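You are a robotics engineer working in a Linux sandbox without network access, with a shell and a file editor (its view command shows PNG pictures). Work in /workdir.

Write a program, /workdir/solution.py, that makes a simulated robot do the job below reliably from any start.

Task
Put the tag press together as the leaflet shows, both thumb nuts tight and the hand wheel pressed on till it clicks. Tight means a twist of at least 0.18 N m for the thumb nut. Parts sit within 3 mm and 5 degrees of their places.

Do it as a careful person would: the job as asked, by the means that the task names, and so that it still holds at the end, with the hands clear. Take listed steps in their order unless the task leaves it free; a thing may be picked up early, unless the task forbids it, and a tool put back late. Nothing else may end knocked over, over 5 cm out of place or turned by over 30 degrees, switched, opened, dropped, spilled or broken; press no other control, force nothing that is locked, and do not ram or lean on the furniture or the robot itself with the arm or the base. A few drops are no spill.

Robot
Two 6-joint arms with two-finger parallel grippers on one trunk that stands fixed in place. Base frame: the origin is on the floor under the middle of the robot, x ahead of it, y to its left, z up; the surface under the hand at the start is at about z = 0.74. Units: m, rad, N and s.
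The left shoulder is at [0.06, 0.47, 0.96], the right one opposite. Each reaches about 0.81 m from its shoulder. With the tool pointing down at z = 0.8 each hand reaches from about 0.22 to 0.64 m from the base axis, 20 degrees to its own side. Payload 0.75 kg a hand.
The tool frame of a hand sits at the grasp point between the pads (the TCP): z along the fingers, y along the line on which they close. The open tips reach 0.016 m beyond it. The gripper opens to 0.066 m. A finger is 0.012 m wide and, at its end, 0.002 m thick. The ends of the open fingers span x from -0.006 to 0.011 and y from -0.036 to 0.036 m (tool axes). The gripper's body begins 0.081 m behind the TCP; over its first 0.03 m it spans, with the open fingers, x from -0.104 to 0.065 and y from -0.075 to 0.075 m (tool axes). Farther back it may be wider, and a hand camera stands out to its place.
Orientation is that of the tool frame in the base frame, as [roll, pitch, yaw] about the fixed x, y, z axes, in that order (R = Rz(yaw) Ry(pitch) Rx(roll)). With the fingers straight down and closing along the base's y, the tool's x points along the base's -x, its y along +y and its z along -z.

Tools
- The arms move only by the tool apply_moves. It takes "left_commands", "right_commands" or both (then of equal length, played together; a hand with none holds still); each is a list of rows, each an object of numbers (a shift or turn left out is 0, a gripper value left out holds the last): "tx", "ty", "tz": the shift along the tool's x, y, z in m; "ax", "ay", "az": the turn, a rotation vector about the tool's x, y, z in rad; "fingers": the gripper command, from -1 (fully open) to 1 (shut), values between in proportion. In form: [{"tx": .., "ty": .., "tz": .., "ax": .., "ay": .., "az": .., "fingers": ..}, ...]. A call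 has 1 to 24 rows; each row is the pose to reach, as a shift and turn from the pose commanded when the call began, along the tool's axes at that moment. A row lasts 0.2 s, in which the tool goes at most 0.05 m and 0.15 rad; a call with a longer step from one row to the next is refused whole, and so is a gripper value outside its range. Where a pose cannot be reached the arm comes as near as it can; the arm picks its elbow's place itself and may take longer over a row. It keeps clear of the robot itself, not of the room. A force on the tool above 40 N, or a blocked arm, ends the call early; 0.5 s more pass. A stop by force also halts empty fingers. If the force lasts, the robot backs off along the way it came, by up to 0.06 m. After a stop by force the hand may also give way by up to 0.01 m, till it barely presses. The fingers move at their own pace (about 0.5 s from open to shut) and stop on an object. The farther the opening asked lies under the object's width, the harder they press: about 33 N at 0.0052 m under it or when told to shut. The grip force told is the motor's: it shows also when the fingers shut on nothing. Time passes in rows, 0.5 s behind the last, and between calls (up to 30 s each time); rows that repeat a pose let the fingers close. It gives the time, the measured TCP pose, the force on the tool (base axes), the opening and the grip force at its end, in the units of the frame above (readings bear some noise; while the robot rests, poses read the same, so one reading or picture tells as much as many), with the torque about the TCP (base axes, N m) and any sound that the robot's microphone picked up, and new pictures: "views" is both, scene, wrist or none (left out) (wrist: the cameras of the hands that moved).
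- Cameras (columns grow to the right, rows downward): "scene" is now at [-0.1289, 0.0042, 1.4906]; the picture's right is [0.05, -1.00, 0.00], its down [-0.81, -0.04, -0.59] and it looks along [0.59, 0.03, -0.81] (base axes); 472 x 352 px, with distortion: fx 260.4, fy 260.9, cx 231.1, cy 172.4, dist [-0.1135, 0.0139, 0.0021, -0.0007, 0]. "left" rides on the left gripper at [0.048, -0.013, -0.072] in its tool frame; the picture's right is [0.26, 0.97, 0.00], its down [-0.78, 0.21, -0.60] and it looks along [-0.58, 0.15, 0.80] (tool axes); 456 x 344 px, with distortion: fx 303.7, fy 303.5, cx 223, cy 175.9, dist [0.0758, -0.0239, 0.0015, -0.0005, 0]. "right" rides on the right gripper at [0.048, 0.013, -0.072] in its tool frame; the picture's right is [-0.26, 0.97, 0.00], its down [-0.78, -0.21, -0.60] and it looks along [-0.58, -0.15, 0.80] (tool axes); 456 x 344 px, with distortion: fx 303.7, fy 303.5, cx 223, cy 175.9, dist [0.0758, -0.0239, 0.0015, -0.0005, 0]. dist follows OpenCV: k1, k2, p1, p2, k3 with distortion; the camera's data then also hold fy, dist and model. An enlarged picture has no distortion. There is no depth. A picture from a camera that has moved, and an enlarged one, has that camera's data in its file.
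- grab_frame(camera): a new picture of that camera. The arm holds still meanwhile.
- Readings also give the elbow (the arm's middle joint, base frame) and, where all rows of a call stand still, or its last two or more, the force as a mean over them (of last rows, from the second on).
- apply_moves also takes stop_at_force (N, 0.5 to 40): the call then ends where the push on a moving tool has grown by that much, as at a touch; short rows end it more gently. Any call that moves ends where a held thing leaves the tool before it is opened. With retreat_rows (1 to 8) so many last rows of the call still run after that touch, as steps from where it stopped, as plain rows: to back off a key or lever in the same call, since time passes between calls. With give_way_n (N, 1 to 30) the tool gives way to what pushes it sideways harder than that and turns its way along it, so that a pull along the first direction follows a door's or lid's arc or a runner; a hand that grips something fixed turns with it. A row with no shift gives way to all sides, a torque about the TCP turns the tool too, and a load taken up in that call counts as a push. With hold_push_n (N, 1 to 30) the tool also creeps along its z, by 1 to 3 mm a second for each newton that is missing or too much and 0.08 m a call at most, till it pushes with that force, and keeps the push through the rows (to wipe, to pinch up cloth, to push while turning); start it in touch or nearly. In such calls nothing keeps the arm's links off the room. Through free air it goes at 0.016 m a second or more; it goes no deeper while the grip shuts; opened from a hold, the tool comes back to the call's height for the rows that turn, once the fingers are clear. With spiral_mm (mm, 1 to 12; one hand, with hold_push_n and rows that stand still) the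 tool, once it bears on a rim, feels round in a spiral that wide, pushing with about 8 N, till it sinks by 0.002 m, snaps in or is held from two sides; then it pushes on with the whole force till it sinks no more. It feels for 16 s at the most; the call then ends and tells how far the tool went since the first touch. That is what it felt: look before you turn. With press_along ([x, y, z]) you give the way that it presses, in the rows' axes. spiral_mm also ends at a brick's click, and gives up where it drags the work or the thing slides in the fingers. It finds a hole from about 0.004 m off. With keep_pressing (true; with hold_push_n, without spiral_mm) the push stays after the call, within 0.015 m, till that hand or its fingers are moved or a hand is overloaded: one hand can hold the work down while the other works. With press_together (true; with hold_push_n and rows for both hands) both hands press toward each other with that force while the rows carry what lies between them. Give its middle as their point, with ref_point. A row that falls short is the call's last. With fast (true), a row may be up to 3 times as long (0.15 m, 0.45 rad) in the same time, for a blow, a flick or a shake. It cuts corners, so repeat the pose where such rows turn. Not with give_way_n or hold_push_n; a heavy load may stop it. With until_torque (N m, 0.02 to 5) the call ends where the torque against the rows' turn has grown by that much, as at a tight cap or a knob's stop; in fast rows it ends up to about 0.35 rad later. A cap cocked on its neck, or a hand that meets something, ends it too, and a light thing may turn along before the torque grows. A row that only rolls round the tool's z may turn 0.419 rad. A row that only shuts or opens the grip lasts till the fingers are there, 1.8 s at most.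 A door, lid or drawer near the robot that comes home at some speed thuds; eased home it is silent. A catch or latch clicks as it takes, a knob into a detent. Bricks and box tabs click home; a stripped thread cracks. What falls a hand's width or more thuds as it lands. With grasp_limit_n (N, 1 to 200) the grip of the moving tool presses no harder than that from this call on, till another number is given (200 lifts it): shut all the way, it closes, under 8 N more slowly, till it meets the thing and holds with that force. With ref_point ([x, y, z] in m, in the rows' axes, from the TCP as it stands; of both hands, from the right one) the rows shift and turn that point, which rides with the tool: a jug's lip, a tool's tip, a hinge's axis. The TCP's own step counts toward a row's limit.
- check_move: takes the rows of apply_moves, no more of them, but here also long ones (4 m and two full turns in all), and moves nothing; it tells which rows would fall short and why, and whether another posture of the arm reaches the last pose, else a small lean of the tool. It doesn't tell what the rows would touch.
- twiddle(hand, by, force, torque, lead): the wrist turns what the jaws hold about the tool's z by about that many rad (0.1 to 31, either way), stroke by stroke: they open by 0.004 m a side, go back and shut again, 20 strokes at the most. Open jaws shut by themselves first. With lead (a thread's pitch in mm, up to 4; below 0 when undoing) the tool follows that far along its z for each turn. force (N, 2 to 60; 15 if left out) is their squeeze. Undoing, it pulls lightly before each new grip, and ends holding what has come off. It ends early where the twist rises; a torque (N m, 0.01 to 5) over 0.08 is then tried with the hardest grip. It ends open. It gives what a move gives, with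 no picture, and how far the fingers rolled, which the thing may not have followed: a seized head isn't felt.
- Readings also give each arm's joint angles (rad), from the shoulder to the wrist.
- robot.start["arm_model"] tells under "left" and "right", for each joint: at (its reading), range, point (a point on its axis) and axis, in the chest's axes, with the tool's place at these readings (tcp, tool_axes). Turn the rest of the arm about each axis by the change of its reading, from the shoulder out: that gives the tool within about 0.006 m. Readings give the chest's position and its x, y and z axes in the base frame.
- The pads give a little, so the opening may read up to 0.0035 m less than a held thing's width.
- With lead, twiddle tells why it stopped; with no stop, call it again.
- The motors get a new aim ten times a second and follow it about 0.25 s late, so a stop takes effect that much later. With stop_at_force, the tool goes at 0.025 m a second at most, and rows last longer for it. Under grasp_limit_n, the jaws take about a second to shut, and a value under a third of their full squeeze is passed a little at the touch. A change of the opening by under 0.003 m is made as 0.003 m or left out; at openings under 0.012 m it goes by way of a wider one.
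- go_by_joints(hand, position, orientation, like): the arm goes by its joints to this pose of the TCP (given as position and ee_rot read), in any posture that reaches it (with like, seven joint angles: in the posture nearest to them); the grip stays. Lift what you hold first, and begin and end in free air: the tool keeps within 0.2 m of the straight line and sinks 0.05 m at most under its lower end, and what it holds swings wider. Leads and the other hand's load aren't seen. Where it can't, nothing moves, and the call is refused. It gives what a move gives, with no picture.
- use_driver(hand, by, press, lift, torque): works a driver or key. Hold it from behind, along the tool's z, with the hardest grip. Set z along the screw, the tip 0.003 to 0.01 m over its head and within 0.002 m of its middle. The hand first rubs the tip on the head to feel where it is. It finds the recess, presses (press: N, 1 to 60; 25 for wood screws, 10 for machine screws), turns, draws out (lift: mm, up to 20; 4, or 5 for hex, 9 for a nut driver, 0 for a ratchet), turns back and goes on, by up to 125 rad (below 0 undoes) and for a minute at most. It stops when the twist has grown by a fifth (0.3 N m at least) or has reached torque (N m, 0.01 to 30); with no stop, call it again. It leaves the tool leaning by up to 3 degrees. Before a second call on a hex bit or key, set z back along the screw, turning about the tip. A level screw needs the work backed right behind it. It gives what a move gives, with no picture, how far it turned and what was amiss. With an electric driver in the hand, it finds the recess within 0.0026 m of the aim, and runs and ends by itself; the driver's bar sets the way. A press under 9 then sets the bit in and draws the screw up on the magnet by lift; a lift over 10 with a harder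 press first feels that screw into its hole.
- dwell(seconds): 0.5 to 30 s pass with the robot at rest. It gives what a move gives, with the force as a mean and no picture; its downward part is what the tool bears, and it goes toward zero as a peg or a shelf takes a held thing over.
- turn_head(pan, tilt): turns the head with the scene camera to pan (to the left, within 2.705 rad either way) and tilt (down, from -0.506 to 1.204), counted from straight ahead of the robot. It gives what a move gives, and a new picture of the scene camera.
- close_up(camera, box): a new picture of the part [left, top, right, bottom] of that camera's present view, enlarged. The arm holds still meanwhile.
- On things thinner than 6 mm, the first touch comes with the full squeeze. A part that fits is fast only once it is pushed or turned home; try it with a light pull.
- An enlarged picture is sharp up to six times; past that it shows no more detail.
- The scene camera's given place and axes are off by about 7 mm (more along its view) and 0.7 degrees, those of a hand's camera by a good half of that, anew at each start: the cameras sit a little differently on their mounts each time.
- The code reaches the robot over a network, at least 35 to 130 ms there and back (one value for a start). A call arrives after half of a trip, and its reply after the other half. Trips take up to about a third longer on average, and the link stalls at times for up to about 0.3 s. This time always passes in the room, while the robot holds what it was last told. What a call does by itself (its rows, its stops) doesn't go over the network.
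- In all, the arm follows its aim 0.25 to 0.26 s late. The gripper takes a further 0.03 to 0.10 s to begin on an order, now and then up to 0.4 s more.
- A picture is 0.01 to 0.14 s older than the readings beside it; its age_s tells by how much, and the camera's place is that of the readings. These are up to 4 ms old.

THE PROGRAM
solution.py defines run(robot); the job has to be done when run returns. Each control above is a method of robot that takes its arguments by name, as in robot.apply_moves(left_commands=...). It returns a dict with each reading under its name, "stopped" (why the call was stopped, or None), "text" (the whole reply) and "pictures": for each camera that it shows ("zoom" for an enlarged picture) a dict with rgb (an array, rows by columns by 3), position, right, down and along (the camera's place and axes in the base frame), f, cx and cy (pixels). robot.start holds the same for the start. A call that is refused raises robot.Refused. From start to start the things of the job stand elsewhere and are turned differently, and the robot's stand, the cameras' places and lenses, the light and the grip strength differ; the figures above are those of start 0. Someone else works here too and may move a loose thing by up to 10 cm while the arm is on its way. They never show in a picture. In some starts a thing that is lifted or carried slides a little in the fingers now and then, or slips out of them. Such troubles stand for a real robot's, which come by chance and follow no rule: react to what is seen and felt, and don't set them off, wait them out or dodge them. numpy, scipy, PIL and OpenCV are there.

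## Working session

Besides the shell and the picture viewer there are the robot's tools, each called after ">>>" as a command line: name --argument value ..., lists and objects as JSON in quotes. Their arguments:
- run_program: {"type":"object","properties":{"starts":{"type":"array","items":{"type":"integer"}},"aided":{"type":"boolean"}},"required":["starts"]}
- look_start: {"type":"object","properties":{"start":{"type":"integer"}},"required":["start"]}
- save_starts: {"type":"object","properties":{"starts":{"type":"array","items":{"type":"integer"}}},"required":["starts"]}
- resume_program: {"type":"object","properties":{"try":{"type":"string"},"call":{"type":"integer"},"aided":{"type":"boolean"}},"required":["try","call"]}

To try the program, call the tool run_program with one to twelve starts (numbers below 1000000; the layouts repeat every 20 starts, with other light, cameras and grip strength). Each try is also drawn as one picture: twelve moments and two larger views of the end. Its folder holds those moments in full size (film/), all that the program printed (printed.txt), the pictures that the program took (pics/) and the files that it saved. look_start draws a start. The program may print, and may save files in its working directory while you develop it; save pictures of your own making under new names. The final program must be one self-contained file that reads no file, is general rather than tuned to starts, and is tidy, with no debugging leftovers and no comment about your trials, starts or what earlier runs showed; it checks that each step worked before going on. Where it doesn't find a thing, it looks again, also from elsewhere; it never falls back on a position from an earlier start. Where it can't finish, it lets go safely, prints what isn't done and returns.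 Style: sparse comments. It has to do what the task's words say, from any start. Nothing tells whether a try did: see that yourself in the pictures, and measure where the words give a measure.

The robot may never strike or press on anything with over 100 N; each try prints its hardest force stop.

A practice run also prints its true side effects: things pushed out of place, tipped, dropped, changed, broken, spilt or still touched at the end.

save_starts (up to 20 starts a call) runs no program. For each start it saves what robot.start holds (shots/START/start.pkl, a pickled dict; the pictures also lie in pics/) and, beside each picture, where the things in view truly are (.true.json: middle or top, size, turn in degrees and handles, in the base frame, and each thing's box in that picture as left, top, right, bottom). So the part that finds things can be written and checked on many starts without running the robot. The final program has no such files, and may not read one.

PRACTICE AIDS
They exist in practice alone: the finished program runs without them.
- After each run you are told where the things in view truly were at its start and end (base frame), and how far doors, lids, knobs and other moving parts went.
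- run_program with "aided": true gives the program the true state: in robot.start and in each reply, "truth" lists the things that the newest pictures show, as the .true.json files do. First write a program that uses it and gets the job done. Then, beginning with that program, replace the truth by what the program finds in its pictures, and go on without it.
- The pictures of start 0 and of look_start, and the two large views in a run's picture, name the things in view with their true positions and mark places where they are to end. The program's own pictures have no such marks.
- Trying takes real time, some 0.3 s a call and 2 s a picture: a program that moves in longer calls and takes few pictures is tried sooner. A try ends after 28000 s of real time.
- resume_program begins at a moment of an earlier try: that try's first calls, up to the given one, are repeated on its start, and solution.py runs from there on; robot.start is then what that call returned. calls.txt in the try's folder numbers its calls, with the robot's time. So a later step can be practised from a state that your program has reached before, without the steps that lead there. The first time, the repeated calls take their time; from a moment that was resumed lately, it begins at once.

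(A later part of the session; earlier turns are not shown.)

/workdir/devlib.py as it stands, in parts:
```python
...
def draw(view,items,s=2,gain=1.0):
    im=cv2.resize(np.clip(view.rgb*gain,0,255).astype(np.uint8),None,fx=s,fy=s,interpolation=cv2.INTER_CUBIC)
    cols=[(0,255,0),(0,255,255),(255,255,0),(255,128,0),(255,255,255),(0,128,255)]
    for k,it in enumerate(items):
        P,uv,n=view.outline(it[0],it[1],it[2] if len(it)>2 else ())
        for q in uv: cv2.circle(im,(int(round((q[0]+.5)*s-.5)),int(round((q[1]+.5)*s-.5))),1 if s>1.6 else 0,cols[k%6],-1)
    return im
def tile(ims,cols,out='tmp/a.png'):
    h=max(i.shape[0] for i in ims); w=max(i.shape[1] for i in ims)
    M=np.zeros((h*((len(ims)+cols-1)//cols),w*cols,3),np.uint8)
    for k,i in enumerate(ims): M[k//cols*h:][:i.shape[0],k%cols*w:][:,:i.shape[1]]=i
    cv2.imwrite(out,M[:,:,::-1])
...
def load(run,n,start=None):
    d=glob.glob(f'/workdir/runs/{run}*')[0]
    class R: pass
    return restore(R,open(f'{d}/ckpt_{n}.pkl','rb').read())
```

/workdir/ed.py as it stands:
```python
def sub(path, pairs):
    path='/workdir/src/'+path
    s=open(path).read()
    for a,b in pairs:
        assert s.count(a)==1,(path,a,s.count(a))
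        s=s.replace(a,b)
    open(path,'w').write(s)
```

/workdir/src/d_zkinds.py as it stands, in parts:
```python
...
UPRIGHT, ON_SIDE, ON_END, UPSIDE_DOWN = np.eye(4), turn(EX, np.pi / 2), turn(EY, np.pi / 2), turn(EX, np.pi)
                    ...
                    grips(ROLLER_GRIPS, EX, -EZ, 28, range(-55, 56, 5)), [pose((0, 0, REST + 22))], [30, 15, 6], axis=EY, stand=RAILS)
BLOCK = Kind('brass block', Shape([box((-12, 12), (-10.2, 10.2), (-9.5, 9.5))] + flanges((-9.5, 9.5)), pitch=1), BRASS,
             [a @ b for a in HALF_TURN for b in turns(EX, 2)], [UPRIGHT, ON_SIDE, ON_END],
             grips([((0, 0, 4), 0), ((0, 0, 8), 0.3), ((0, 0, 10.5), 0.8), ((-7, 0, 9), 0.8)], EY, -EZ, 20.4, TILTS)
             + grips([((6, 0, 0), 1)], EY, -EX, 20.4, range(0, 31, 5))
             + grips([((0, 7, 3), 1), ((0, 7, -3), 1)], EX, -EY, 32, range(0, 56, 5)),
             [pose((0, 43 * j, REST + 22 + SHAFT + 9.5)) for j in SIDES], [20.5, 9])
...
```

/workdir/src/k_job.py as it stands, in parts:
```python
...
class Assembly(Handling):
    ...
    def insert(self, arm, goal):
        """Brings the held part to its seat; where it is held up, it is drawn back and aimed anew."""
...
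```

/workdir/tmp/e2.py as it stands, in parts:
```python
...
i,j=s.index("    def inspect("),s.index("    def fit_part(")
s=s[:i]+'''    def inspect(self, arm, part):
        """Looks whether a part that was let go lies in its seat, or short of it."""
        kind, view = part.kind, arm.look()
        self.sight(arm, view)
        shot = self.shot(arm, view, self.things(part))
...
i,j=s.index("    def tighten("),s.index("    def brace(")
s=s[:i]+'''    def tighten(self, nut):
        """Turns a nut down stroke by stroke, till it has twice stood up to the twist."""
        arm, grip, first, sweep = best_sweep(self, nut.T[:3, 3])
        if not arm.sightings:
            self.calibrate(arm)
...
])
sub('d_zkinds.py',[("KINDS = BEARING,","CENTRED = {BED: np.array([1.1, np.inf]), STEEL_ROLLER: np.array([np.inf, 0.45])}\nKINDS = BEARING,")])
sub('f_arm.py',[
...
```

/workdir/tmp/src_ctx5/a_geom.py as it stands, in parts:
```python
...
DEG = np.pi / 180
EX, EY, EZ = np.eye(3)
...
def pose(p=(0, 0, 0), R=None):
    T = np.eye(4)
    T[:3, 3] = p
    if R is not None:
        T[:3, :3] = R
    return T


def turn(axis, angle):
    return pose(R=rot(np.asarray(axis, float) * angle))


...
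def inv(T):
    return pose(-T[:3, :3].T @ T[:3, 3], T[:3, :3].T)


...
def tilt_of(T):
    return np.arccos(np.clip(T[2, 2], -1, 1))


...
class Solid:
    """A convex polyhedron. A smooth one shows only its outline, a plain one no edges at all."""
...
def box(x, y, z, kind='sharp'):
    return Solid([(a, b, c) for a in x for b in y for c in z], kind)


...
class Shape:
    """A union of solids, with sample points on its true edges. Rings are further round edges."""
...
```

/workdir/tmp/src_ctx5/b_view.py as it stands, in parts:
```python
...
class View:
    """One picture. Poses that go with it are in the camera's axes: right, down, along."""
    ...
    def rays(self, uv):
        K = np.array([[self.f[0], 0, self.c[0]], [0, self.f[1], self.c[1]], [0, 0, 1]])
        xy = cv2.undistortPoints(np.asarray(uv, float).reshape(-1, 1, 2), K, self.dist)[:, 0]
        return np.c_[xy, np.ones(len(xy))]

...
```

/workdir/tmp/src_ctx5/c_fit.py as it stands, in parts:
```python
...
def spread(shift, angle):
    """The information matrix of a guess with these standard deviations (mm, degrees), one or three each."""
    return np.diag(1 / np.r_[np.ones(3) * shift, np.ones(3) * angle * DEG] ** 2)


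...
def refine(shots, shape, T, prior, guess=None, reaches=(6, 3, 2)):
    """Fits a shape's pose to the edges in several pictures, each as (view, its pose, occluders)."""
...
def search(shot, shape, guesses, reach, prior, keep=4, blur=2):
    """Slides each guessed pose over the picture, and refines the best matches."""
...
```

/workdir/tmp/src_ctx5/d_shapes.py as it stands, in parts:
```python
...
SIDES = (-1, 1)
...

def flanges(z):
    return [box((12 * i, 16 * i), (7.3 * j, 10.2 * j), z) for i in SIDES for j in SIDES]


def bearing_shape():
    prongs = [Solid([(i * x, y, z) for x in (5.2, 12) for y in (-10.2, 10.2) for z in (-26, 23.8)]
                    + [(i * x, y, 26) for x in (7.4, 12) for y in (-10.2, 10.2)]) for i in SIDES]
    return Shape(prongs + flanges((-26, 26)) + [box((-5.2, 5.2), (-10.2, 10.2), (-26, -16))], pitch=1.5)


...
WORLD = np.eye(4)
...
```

View /workdir/tmp/a.png

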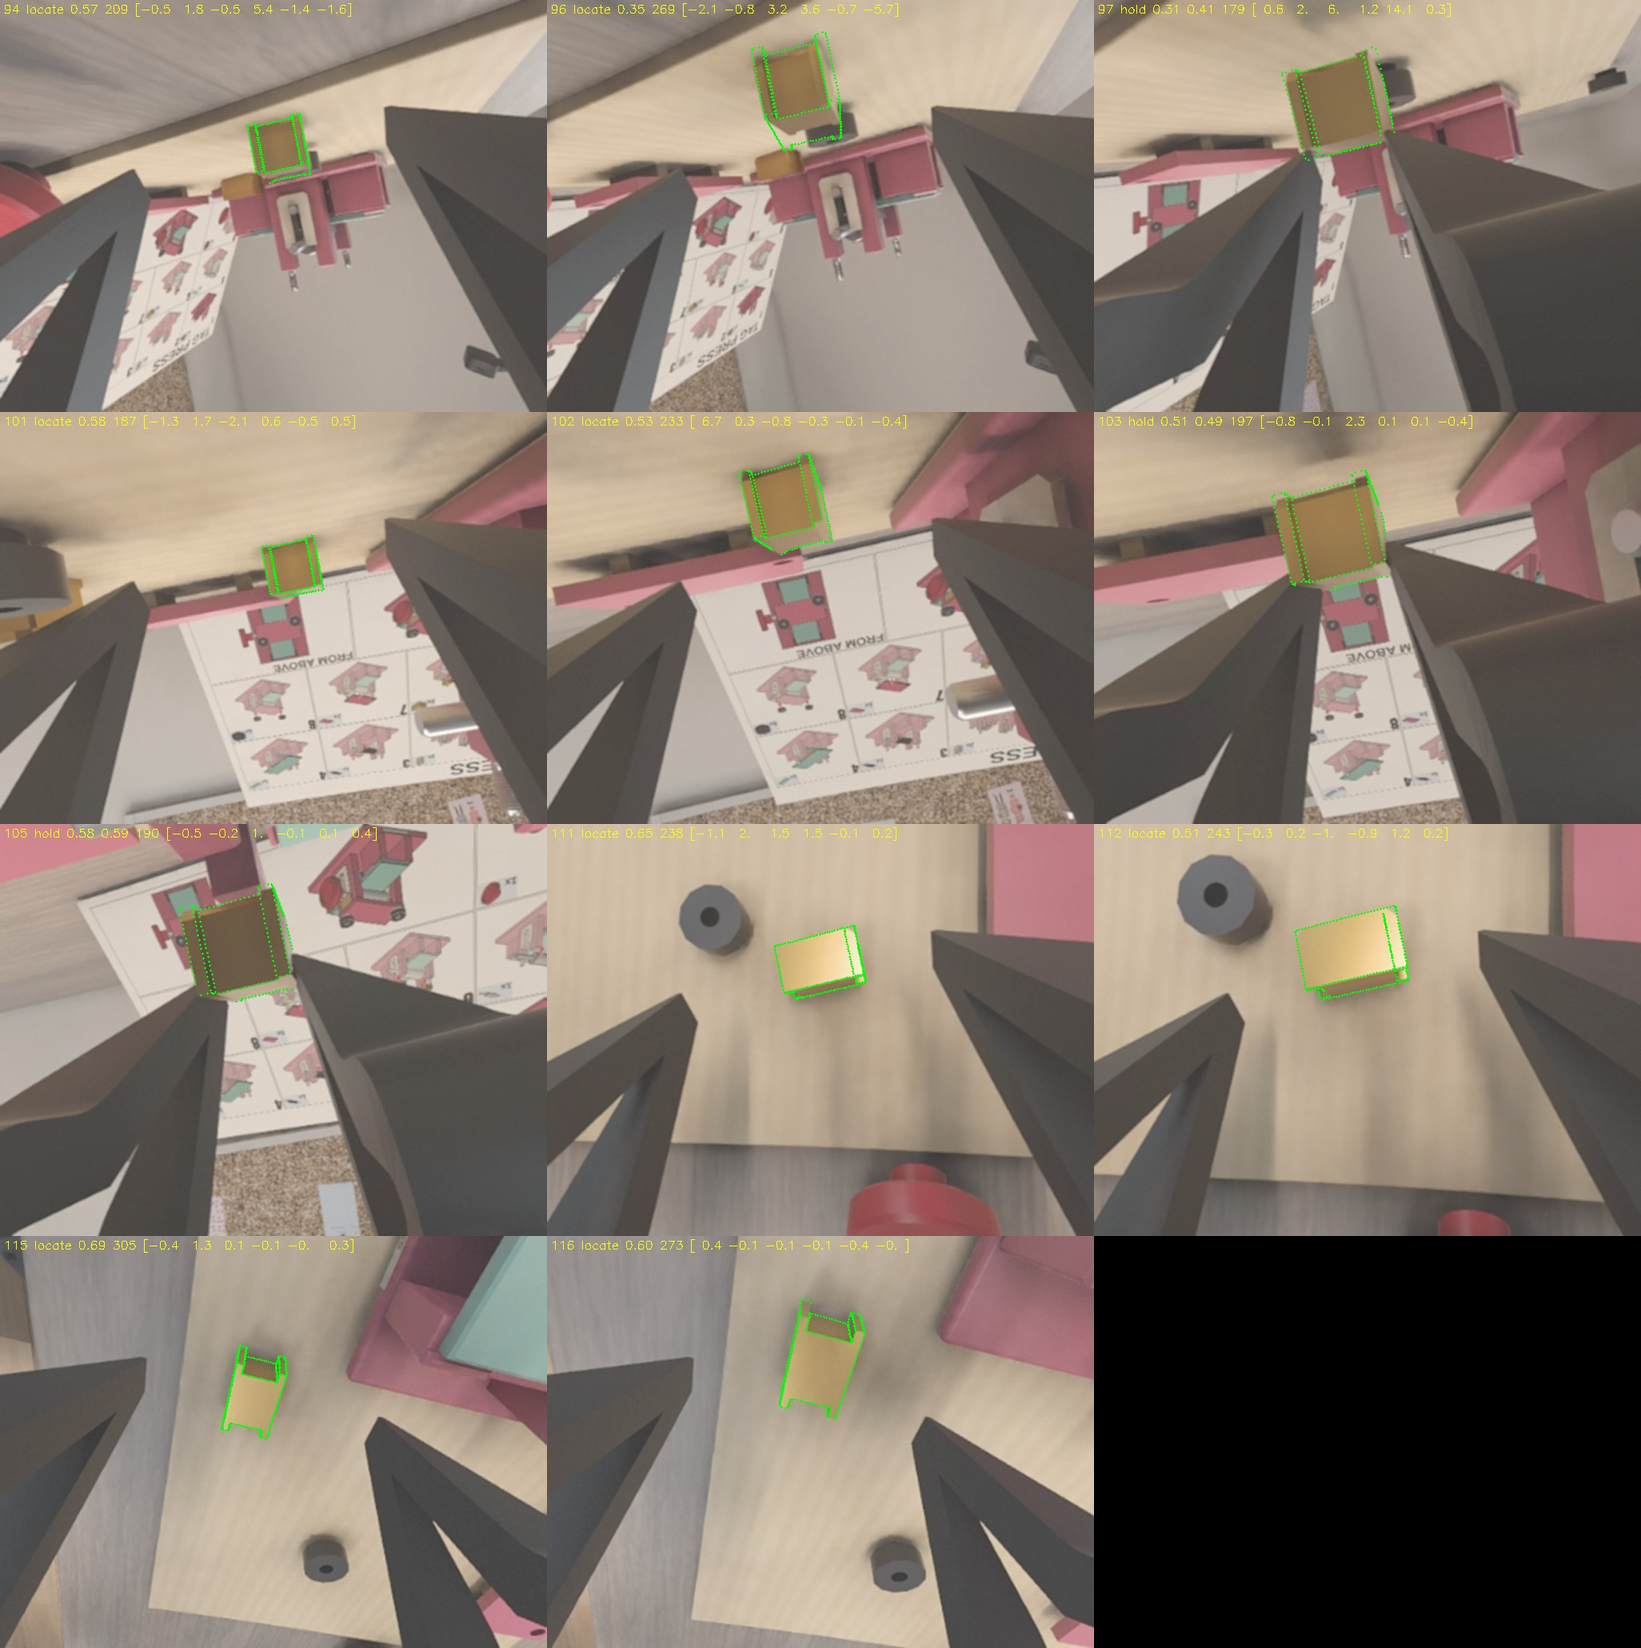

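```bash
cd /workdir && ls runs/027_start20/pics | grep png | sort -n | awk -F_ '$1>255 && $1<300' | tr '\n' ' '; python3 - <<'E'
import cv2,numpy as np,glob
fs=[f for f in sorted(glob.glob('runs/027_start20/pics/*_right.png')) if 268<=int(f.split('/')[-1][:3])<=290]
ims=[]
for f,(x,y) in zip([fs[1],fs[2],fs[4]],((205,80),(195,105),(195,105))):
    im=cv2.imread(f); c=im[max(y-70,0):max(y-70,0)+140,x-70:x+70]
    ims.append(cv2.resize((255*(c/255.)**0.7).astype(np.uint8),None,fx=3.2,fy=3.2,interpolation=cv2.INTER_CUBIC))
cv2.imwrite('tmp/b.png',np.hstack(ims))
E
```

```text
257_left.png 262_left.png 268_left.png 269_zoom.png 274_right.png 276_right.png 278_right.png 280_right.png 282_right.png 287_zoom.png 288_right.png 290_right.png 297_right.png 
```

View /workdir/tmp/b.png

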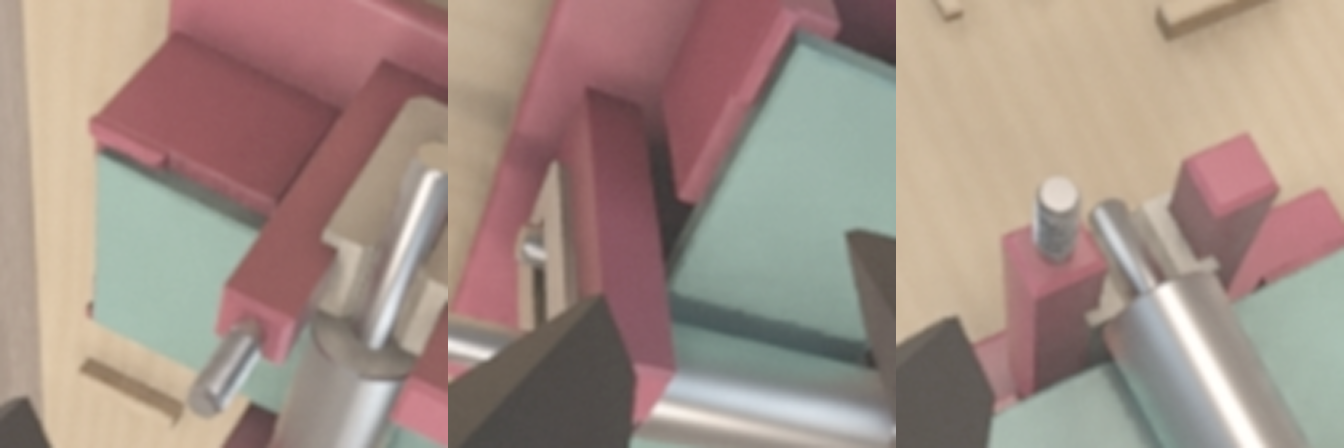

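```bash
cd /workdir && cat > rawof.py <<'E'
import cv2,numpy as np,glob
_c={}
def rawof(run,n):
    d=glob.glob(f'/workdir/runs/{run}*')[0]
    if d not in _c: _c[d]={f:cv2.resize(255*(cv2.imread(f)/255.)**0.7,(40,30),interpolation=cv2.INTER_AREA) for f in glob.glob(d+'/pics/*.png')}
    s=cv2.resize(cv2.imread(glob.glob(f'{d}/s{n:03d}_*')[0]).astype(float),(40,30),interpolation=cv2.INTER_AREA)
    return min(_c[d],key=lambda f:np.abs(_c[d][f]-s).mean())
E
python3 - <<'E'
from rawof import *
ims=[]
for n,(x,y) in zip((96,102,103),((205,80),(195,85),(195,105))):
    im=cv2.imread(rawof('027_start20',n)); c=im[max(y-70,0):max(y-70,0)+140,x-70:x+70]
    ims.append(cv2.resize((255*(c/255.)**0.7).astype(np.uint8),None,fx=3.2,fy=3.2,interpolation=cv2.INTER_CUBIC))
cv2.imwrite('tmp/b.png',np.hstack(ims))
E
```

```text
(no output)
```

View /workdir/tmp/b.png

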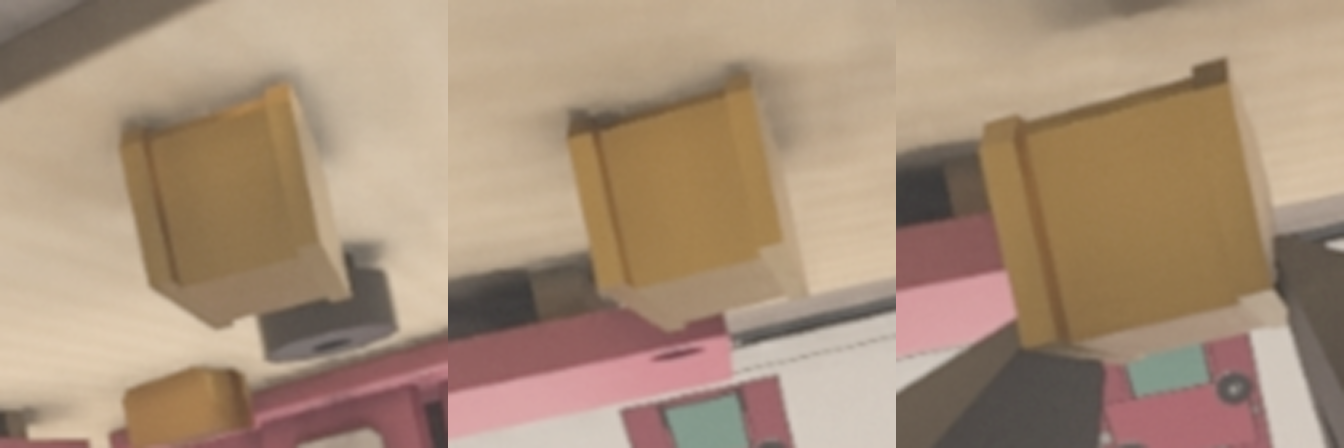

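```bash
cd /workdir && python3 - <<'E'
from rawof import *
ims=[]
for n,(x,y) in zip((111,112,113,116,117,105),((230,115),(215,105),(205,105),(230,105),(205,105),(195,105))):
    im=cv2.imread(rawof('027_start20',n)); r=75; c=im[max(y-r,0):max(y-r,0)+2*r,x-r:x+r]
    ims.append(cv2.resize(c,None,fx=3,fy=3,interpolation=cv2.INTER_CUBIC))
cv2.imwrite('tmp/b.png',np.vstack([np.hstack(ims[:3]),np.hstack(ims[3:])]))
E
ls runs/027_start20 | grep -v "^s[0-9]\|ckpt"; ls runs/027_start20/film | head -30; cat runs/027_start20/printed.txt; python3 - <<'E'
import json
for t in json.load(open('/workdir/shots/13/pics/000_scene.true.json'))['things']:
    if 'block' in t['name'] or 'bearing' in t['name']: print(t)
E
```

```text
calls.txt
film
film.png
notes.txt
pics
printed.txt
solution.py
00_0s.png
01_52s.png
02_91s.png
03_148s.png
04_211s.png
05_325s.png
06_455s.png
07_662s.png
08_779s.png
09_962s.png
10_1124s.png
11_1381s.png
Trying again: the steel roller is not where it was seen
Trying again: the brass block slipped out of the fingers
The press is assembled.
{'name': 'forked bearing', 'centre': [0.366, 0.052, 0.772], 'size': [0.02, 0.032, 0.052], 'yaw': 101.0, 'tilt': 0, 'foot_top_z': [0.746, 0.798], 'box': [151, 142, 164, 158]}
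{'name': 'brass pressure block', 'centre': [0.443, -0.177, 0.755], 'size': [0.02, 0.032, 0.019], 'yaw': 152.0, 'tilt': 0, 'foot_top_z': [0.746, 0.765], 'box': [208, 114, 217, 122]}
{'name': 'forked bearing', 'centre': [0.349, 0.172, 0.772], 'size': [0.02, 0.032, 0.052], 'yaw': 159.0, 'tilt': 0, 'foot_top_z': [0.746, 0.798], 'box': [117, 159, 133, 173]}
{'name': 'brass pressure block', 'centre': [0.274, -0.31, 0.75], 'size': [0.02, 0.032, 0.019], 'yaw': 0.0, 'tilt': 90, 'foot_top_z': [0.74, 0.76], 'box': [257, 139, 267, 148]}
```

View /workdir/tmp/b.png

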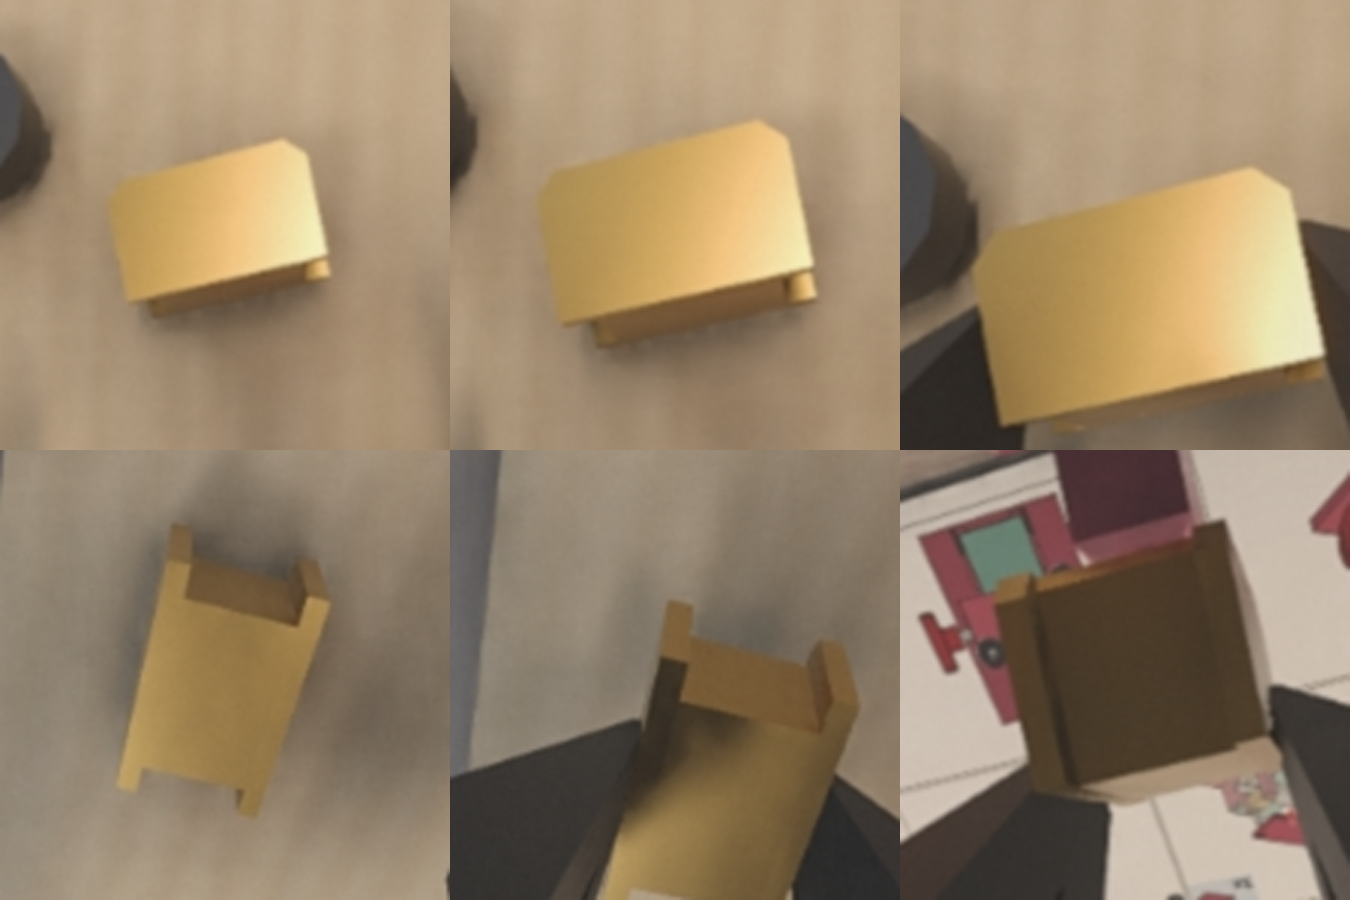

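```bash
cd /workdir && grep -E "_locate|_hold" runs/027_start20/notes.txt | head -12 | cut -c1-60;  grep -E "_locate|_hold" runs/027_start23/notes.txt | head -12 | cut -c1-60; python3 - <<'E'
from rawof import *
import re
ims=[]
for run in ('027_start20','027_start23'):
    L=[int(re.search(r's(\d+)_',l).group(1)) for l in open(glob.glob(f'runs/{run}')[0]+'/notes.txt') if '_locate]' in l][:4]
    for n in L:
        im=cv2.imread(rawof(run,n))[:230,110:340]; ims.append(cv2.resize((255*(im/255.)**0.8).astype(np.uint8),None,fx=1.6,fy=1.6,interpolation=cv2.INTER_CUBIC))
cv2.imwrite('tmp/b.png',np.vstack([np.hstack(ims[:4]),np.hstack(ims[4:])]))
E
```

```text
  [s014_locate] 0.55 343 [-1.4 -1.3  0.  -0.4  0.6  0.9]
  [s015_locate] 0.52 357 [ 0.4 -0.4 -0.  -0.1 -0.1 -0.1]
  [s016_hold] 0.58 0.58 272 [-0.2  0.1  0.2 -0.3  0.   0.1]
  [s018_hold] 0.64 0.64 271 [-0.1 -0.  -0.1 -0.  -0.3  0.2]
  [s020_hold] 0.67 0.66 272 [ 0.  -0.1  0.1  0.3  0.2  0.1]
  [s022_hold] 0.28 0.29 270 [ 0.2 -0.1 -0.4  0.2 -0.2 -0.2]
  [s027_locate] 0.61 163 [-1.2 -0.1  0.1  0.1  0.1  0.1]
  [s028_locate] 0.65 166 [-0.1 -0.1  0.2  0.  -0.1  0.1]
  [s029_hold] 0.61 0.60 141 [ 0.3  0.2 -0.5 -0.1 -0.4  0.5]
  [s031_hold] 0.34 0.66 146 [-0.5 -0.1  3.4  0.1 -3.4  0.2]
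  [s033_hold] 0.62 0.62 145 [-0.2 -0.1  0.2  0.2 -0.4 -0. ]
  [s038_locate] 0.55 254 [-0.7  0.2  0.4  0.1 -0.   0.2]
  [s014_locate] 0.60 168 [-0.   0.1 -0.  -0.3  1.1 -0.3]
  [s015_locate] 0.63 215 [ 0.2  0.1  0.1 -0.1 -0.1 -0.1]
  [s016_hold] 0.58 0.58 160 [ 0.9 -0.1 -0.5  0.6 -0.  -0.1]
  [s018_hold] 0.68 0.68 162 [ 0.2  0.1 -0.3 -0.1  0.1  0. ]
  [s020_hold] 0.58 0.58 161 [-0.   0.   0.4 -0.1  0.2  0.1]
  [s035_locate] 0.68 186 [-0.7 -0.   0.2  0.  -0.  -0.3]
  [s036_locate] 0.48 273 [ 0.1 -0.2  0.1  0.  -0.2 -0.1]
  [s037_hold] 0.51 0.63 205 [ 0.7 -0.5 -1.2  1.7  0.1 -0. ]
  [s039_hold] 0.72 0.72 207 [-0.  -0.  -0.1  0.  -0.1  0.1]
  [s041_hold] 0.61 0.62 209 [-0.   0.  -0.2 -0.  -0.2 -0.1]
  [s046_locate] 0.61 230 [ 1.  -0.8 -0.9 -1.  -0.  -0.6]
  [s047_locate] 0.70 165 [ 0.2 -0.1 -0.1  0.1  0.  -0.1]
```

View /workdir/tmp/b.png

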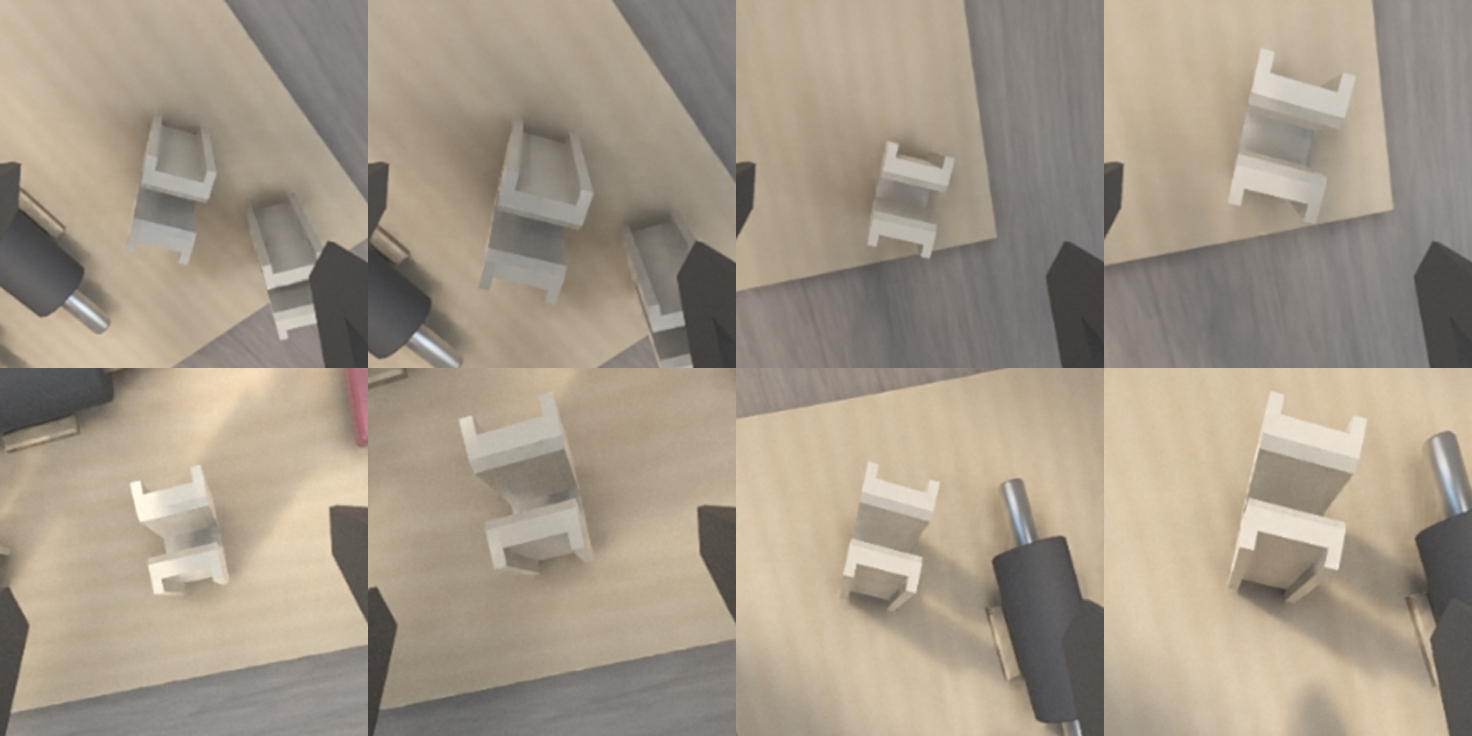

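```bash
cd /workdir && cat > tmp/e3.py <<'E'
import sys,re; sys.path.insert(0,'/workdir')
from ed import sub
sub('d_shapes.py',[
('''def flanges(z):
    return [box((12 * i, 16 * i), (7.3 * j, 10.2 * j), z) for i in SIDES for j in SIDES]
''','''def slider_solids(half, top):
    """What a bearing and a block have in common: a core up to top, and flanges with a lead-in below."""
    outline = (12, -half), (13, -half), (16, 3 - half), (16, half), (12, half)
    core = (10.8, -half), (12, 1.2 - half), (12, top)
    return ([Solid([(i * x, j * y, z) for x, z in outline for y in (7.3, 10.2)]) for i in SIDES for j in SIDES]
            + [box((-12, 12), (7.3 * j, 10.2 * j), (-half, top)) for j in SIDES]
            + [Solid([(i * x, y, z) for x, z in core for i in SIDES for y in (-7.3, 7.3)])])
'''),
("for z in (-26, 23.8)]","for z in (-16, 23.8)]"),
("Shape(prongs + flanges((-26, 26)) + [box((-5.2, 5.2), (-10.2, 10.2), (-26, -16))], pitch=1.5)","Shape(prongs + slider_solids(26, -16), pitch=1.5)"),
])
sub('d_zkinds.py',[("Shape([box((-12, 12), (-10.2, 10.2), (-9.5, 9.5))] + flanges((-9.5, 9.5)), pitch=1)","Shape(slider_solids(9.5, 9.5), pitch=1)")])
E
python3 tmp/e3.py; cat > t6.py <<'E'
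from devlib import *
from rawof import rawof
def view_of(run,n):
    f=rawof(run,n); j=json.load(open(f[:-4]+'.json')); j=j.get('camera',j) if 'f' not in j else j
    return View({**j,'rgb':cv2.imread(f)[:,:,::-1]})
if __name__=='__main__':
  ims=[]
  for n,px,lie in ((111,(230,115),ON_SIDE),(112,(215,105),ON_SIDE),(115,(212,130),UPRIGHT),(116,(230,105),UPRIGHT),(94,(232,120),UPRIGHT),(96,(205,80),UPRIGHT),(101,(243,128),UPRIGHT),(102,(197,85),UPRIGHT)):
    v=view_of('027_start20',n); cam=v.told; G=[]
    ray=cam[:3,:3]@v.rays(px)[0]
    for d in (90,100,112,125,140,160):
        G+=[pose(cam[:3,3]+ray*d)@turn(EZ,a*DEG)@lie for a in range(0,360,12)]
    f=search((v,cam,[]),BLOCK.shape,G,20,spread(10,4),keep=20,blur=3)[0]
    r=[refine([(v,cam,[])],BLOCK.shape,f.T@F,spread(1,1),reaches=(2,2)) for F in (WORLD,UPSIDE_DOWN)]
    print(n,[(round(x.score,3),x.count) for x in r],'tilt',round(tilt_of(f.T)/DEG,1))
    x,y=px; im=draw(v,[(BLOCK.shape,inv(cam)@max(r,key=lambda f:f.score).T)],s=3); ims.append(im[max(3*y-190,0):,3*x-190:][:380,:380])
  tile(ims,4,'tmp/b.png')
E
python3 t6.py
```

```text
111 [(np.float64(0.599), 265), (np.float64(0.502), 272)] tilt 89.1
112 [(np.float64(0.551), 282), (np.float64(0.455), 295)] tilt 89.0
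115 [(np.float64(0.691), 358), (np.float64(0.624), 378)] tilt 2.0
116 [(np.float64(0.638), 316), (np.float64(0.544), 345)] tilt 3.1
94 [(np.float64(0.551), 268), (np.float64(0.579), 266)] tilt 7.8
96 [(np.float64(0.534), 318), (np.float64(0.486), 359)] tilt 2.3
101 [(np.float64(0.531), 280), (np.float64(0.494), 280)] tilt 5.5
102 [(np.float64(0.572), 288), (np.float64(0.475), 290)] tilt 2.6
```

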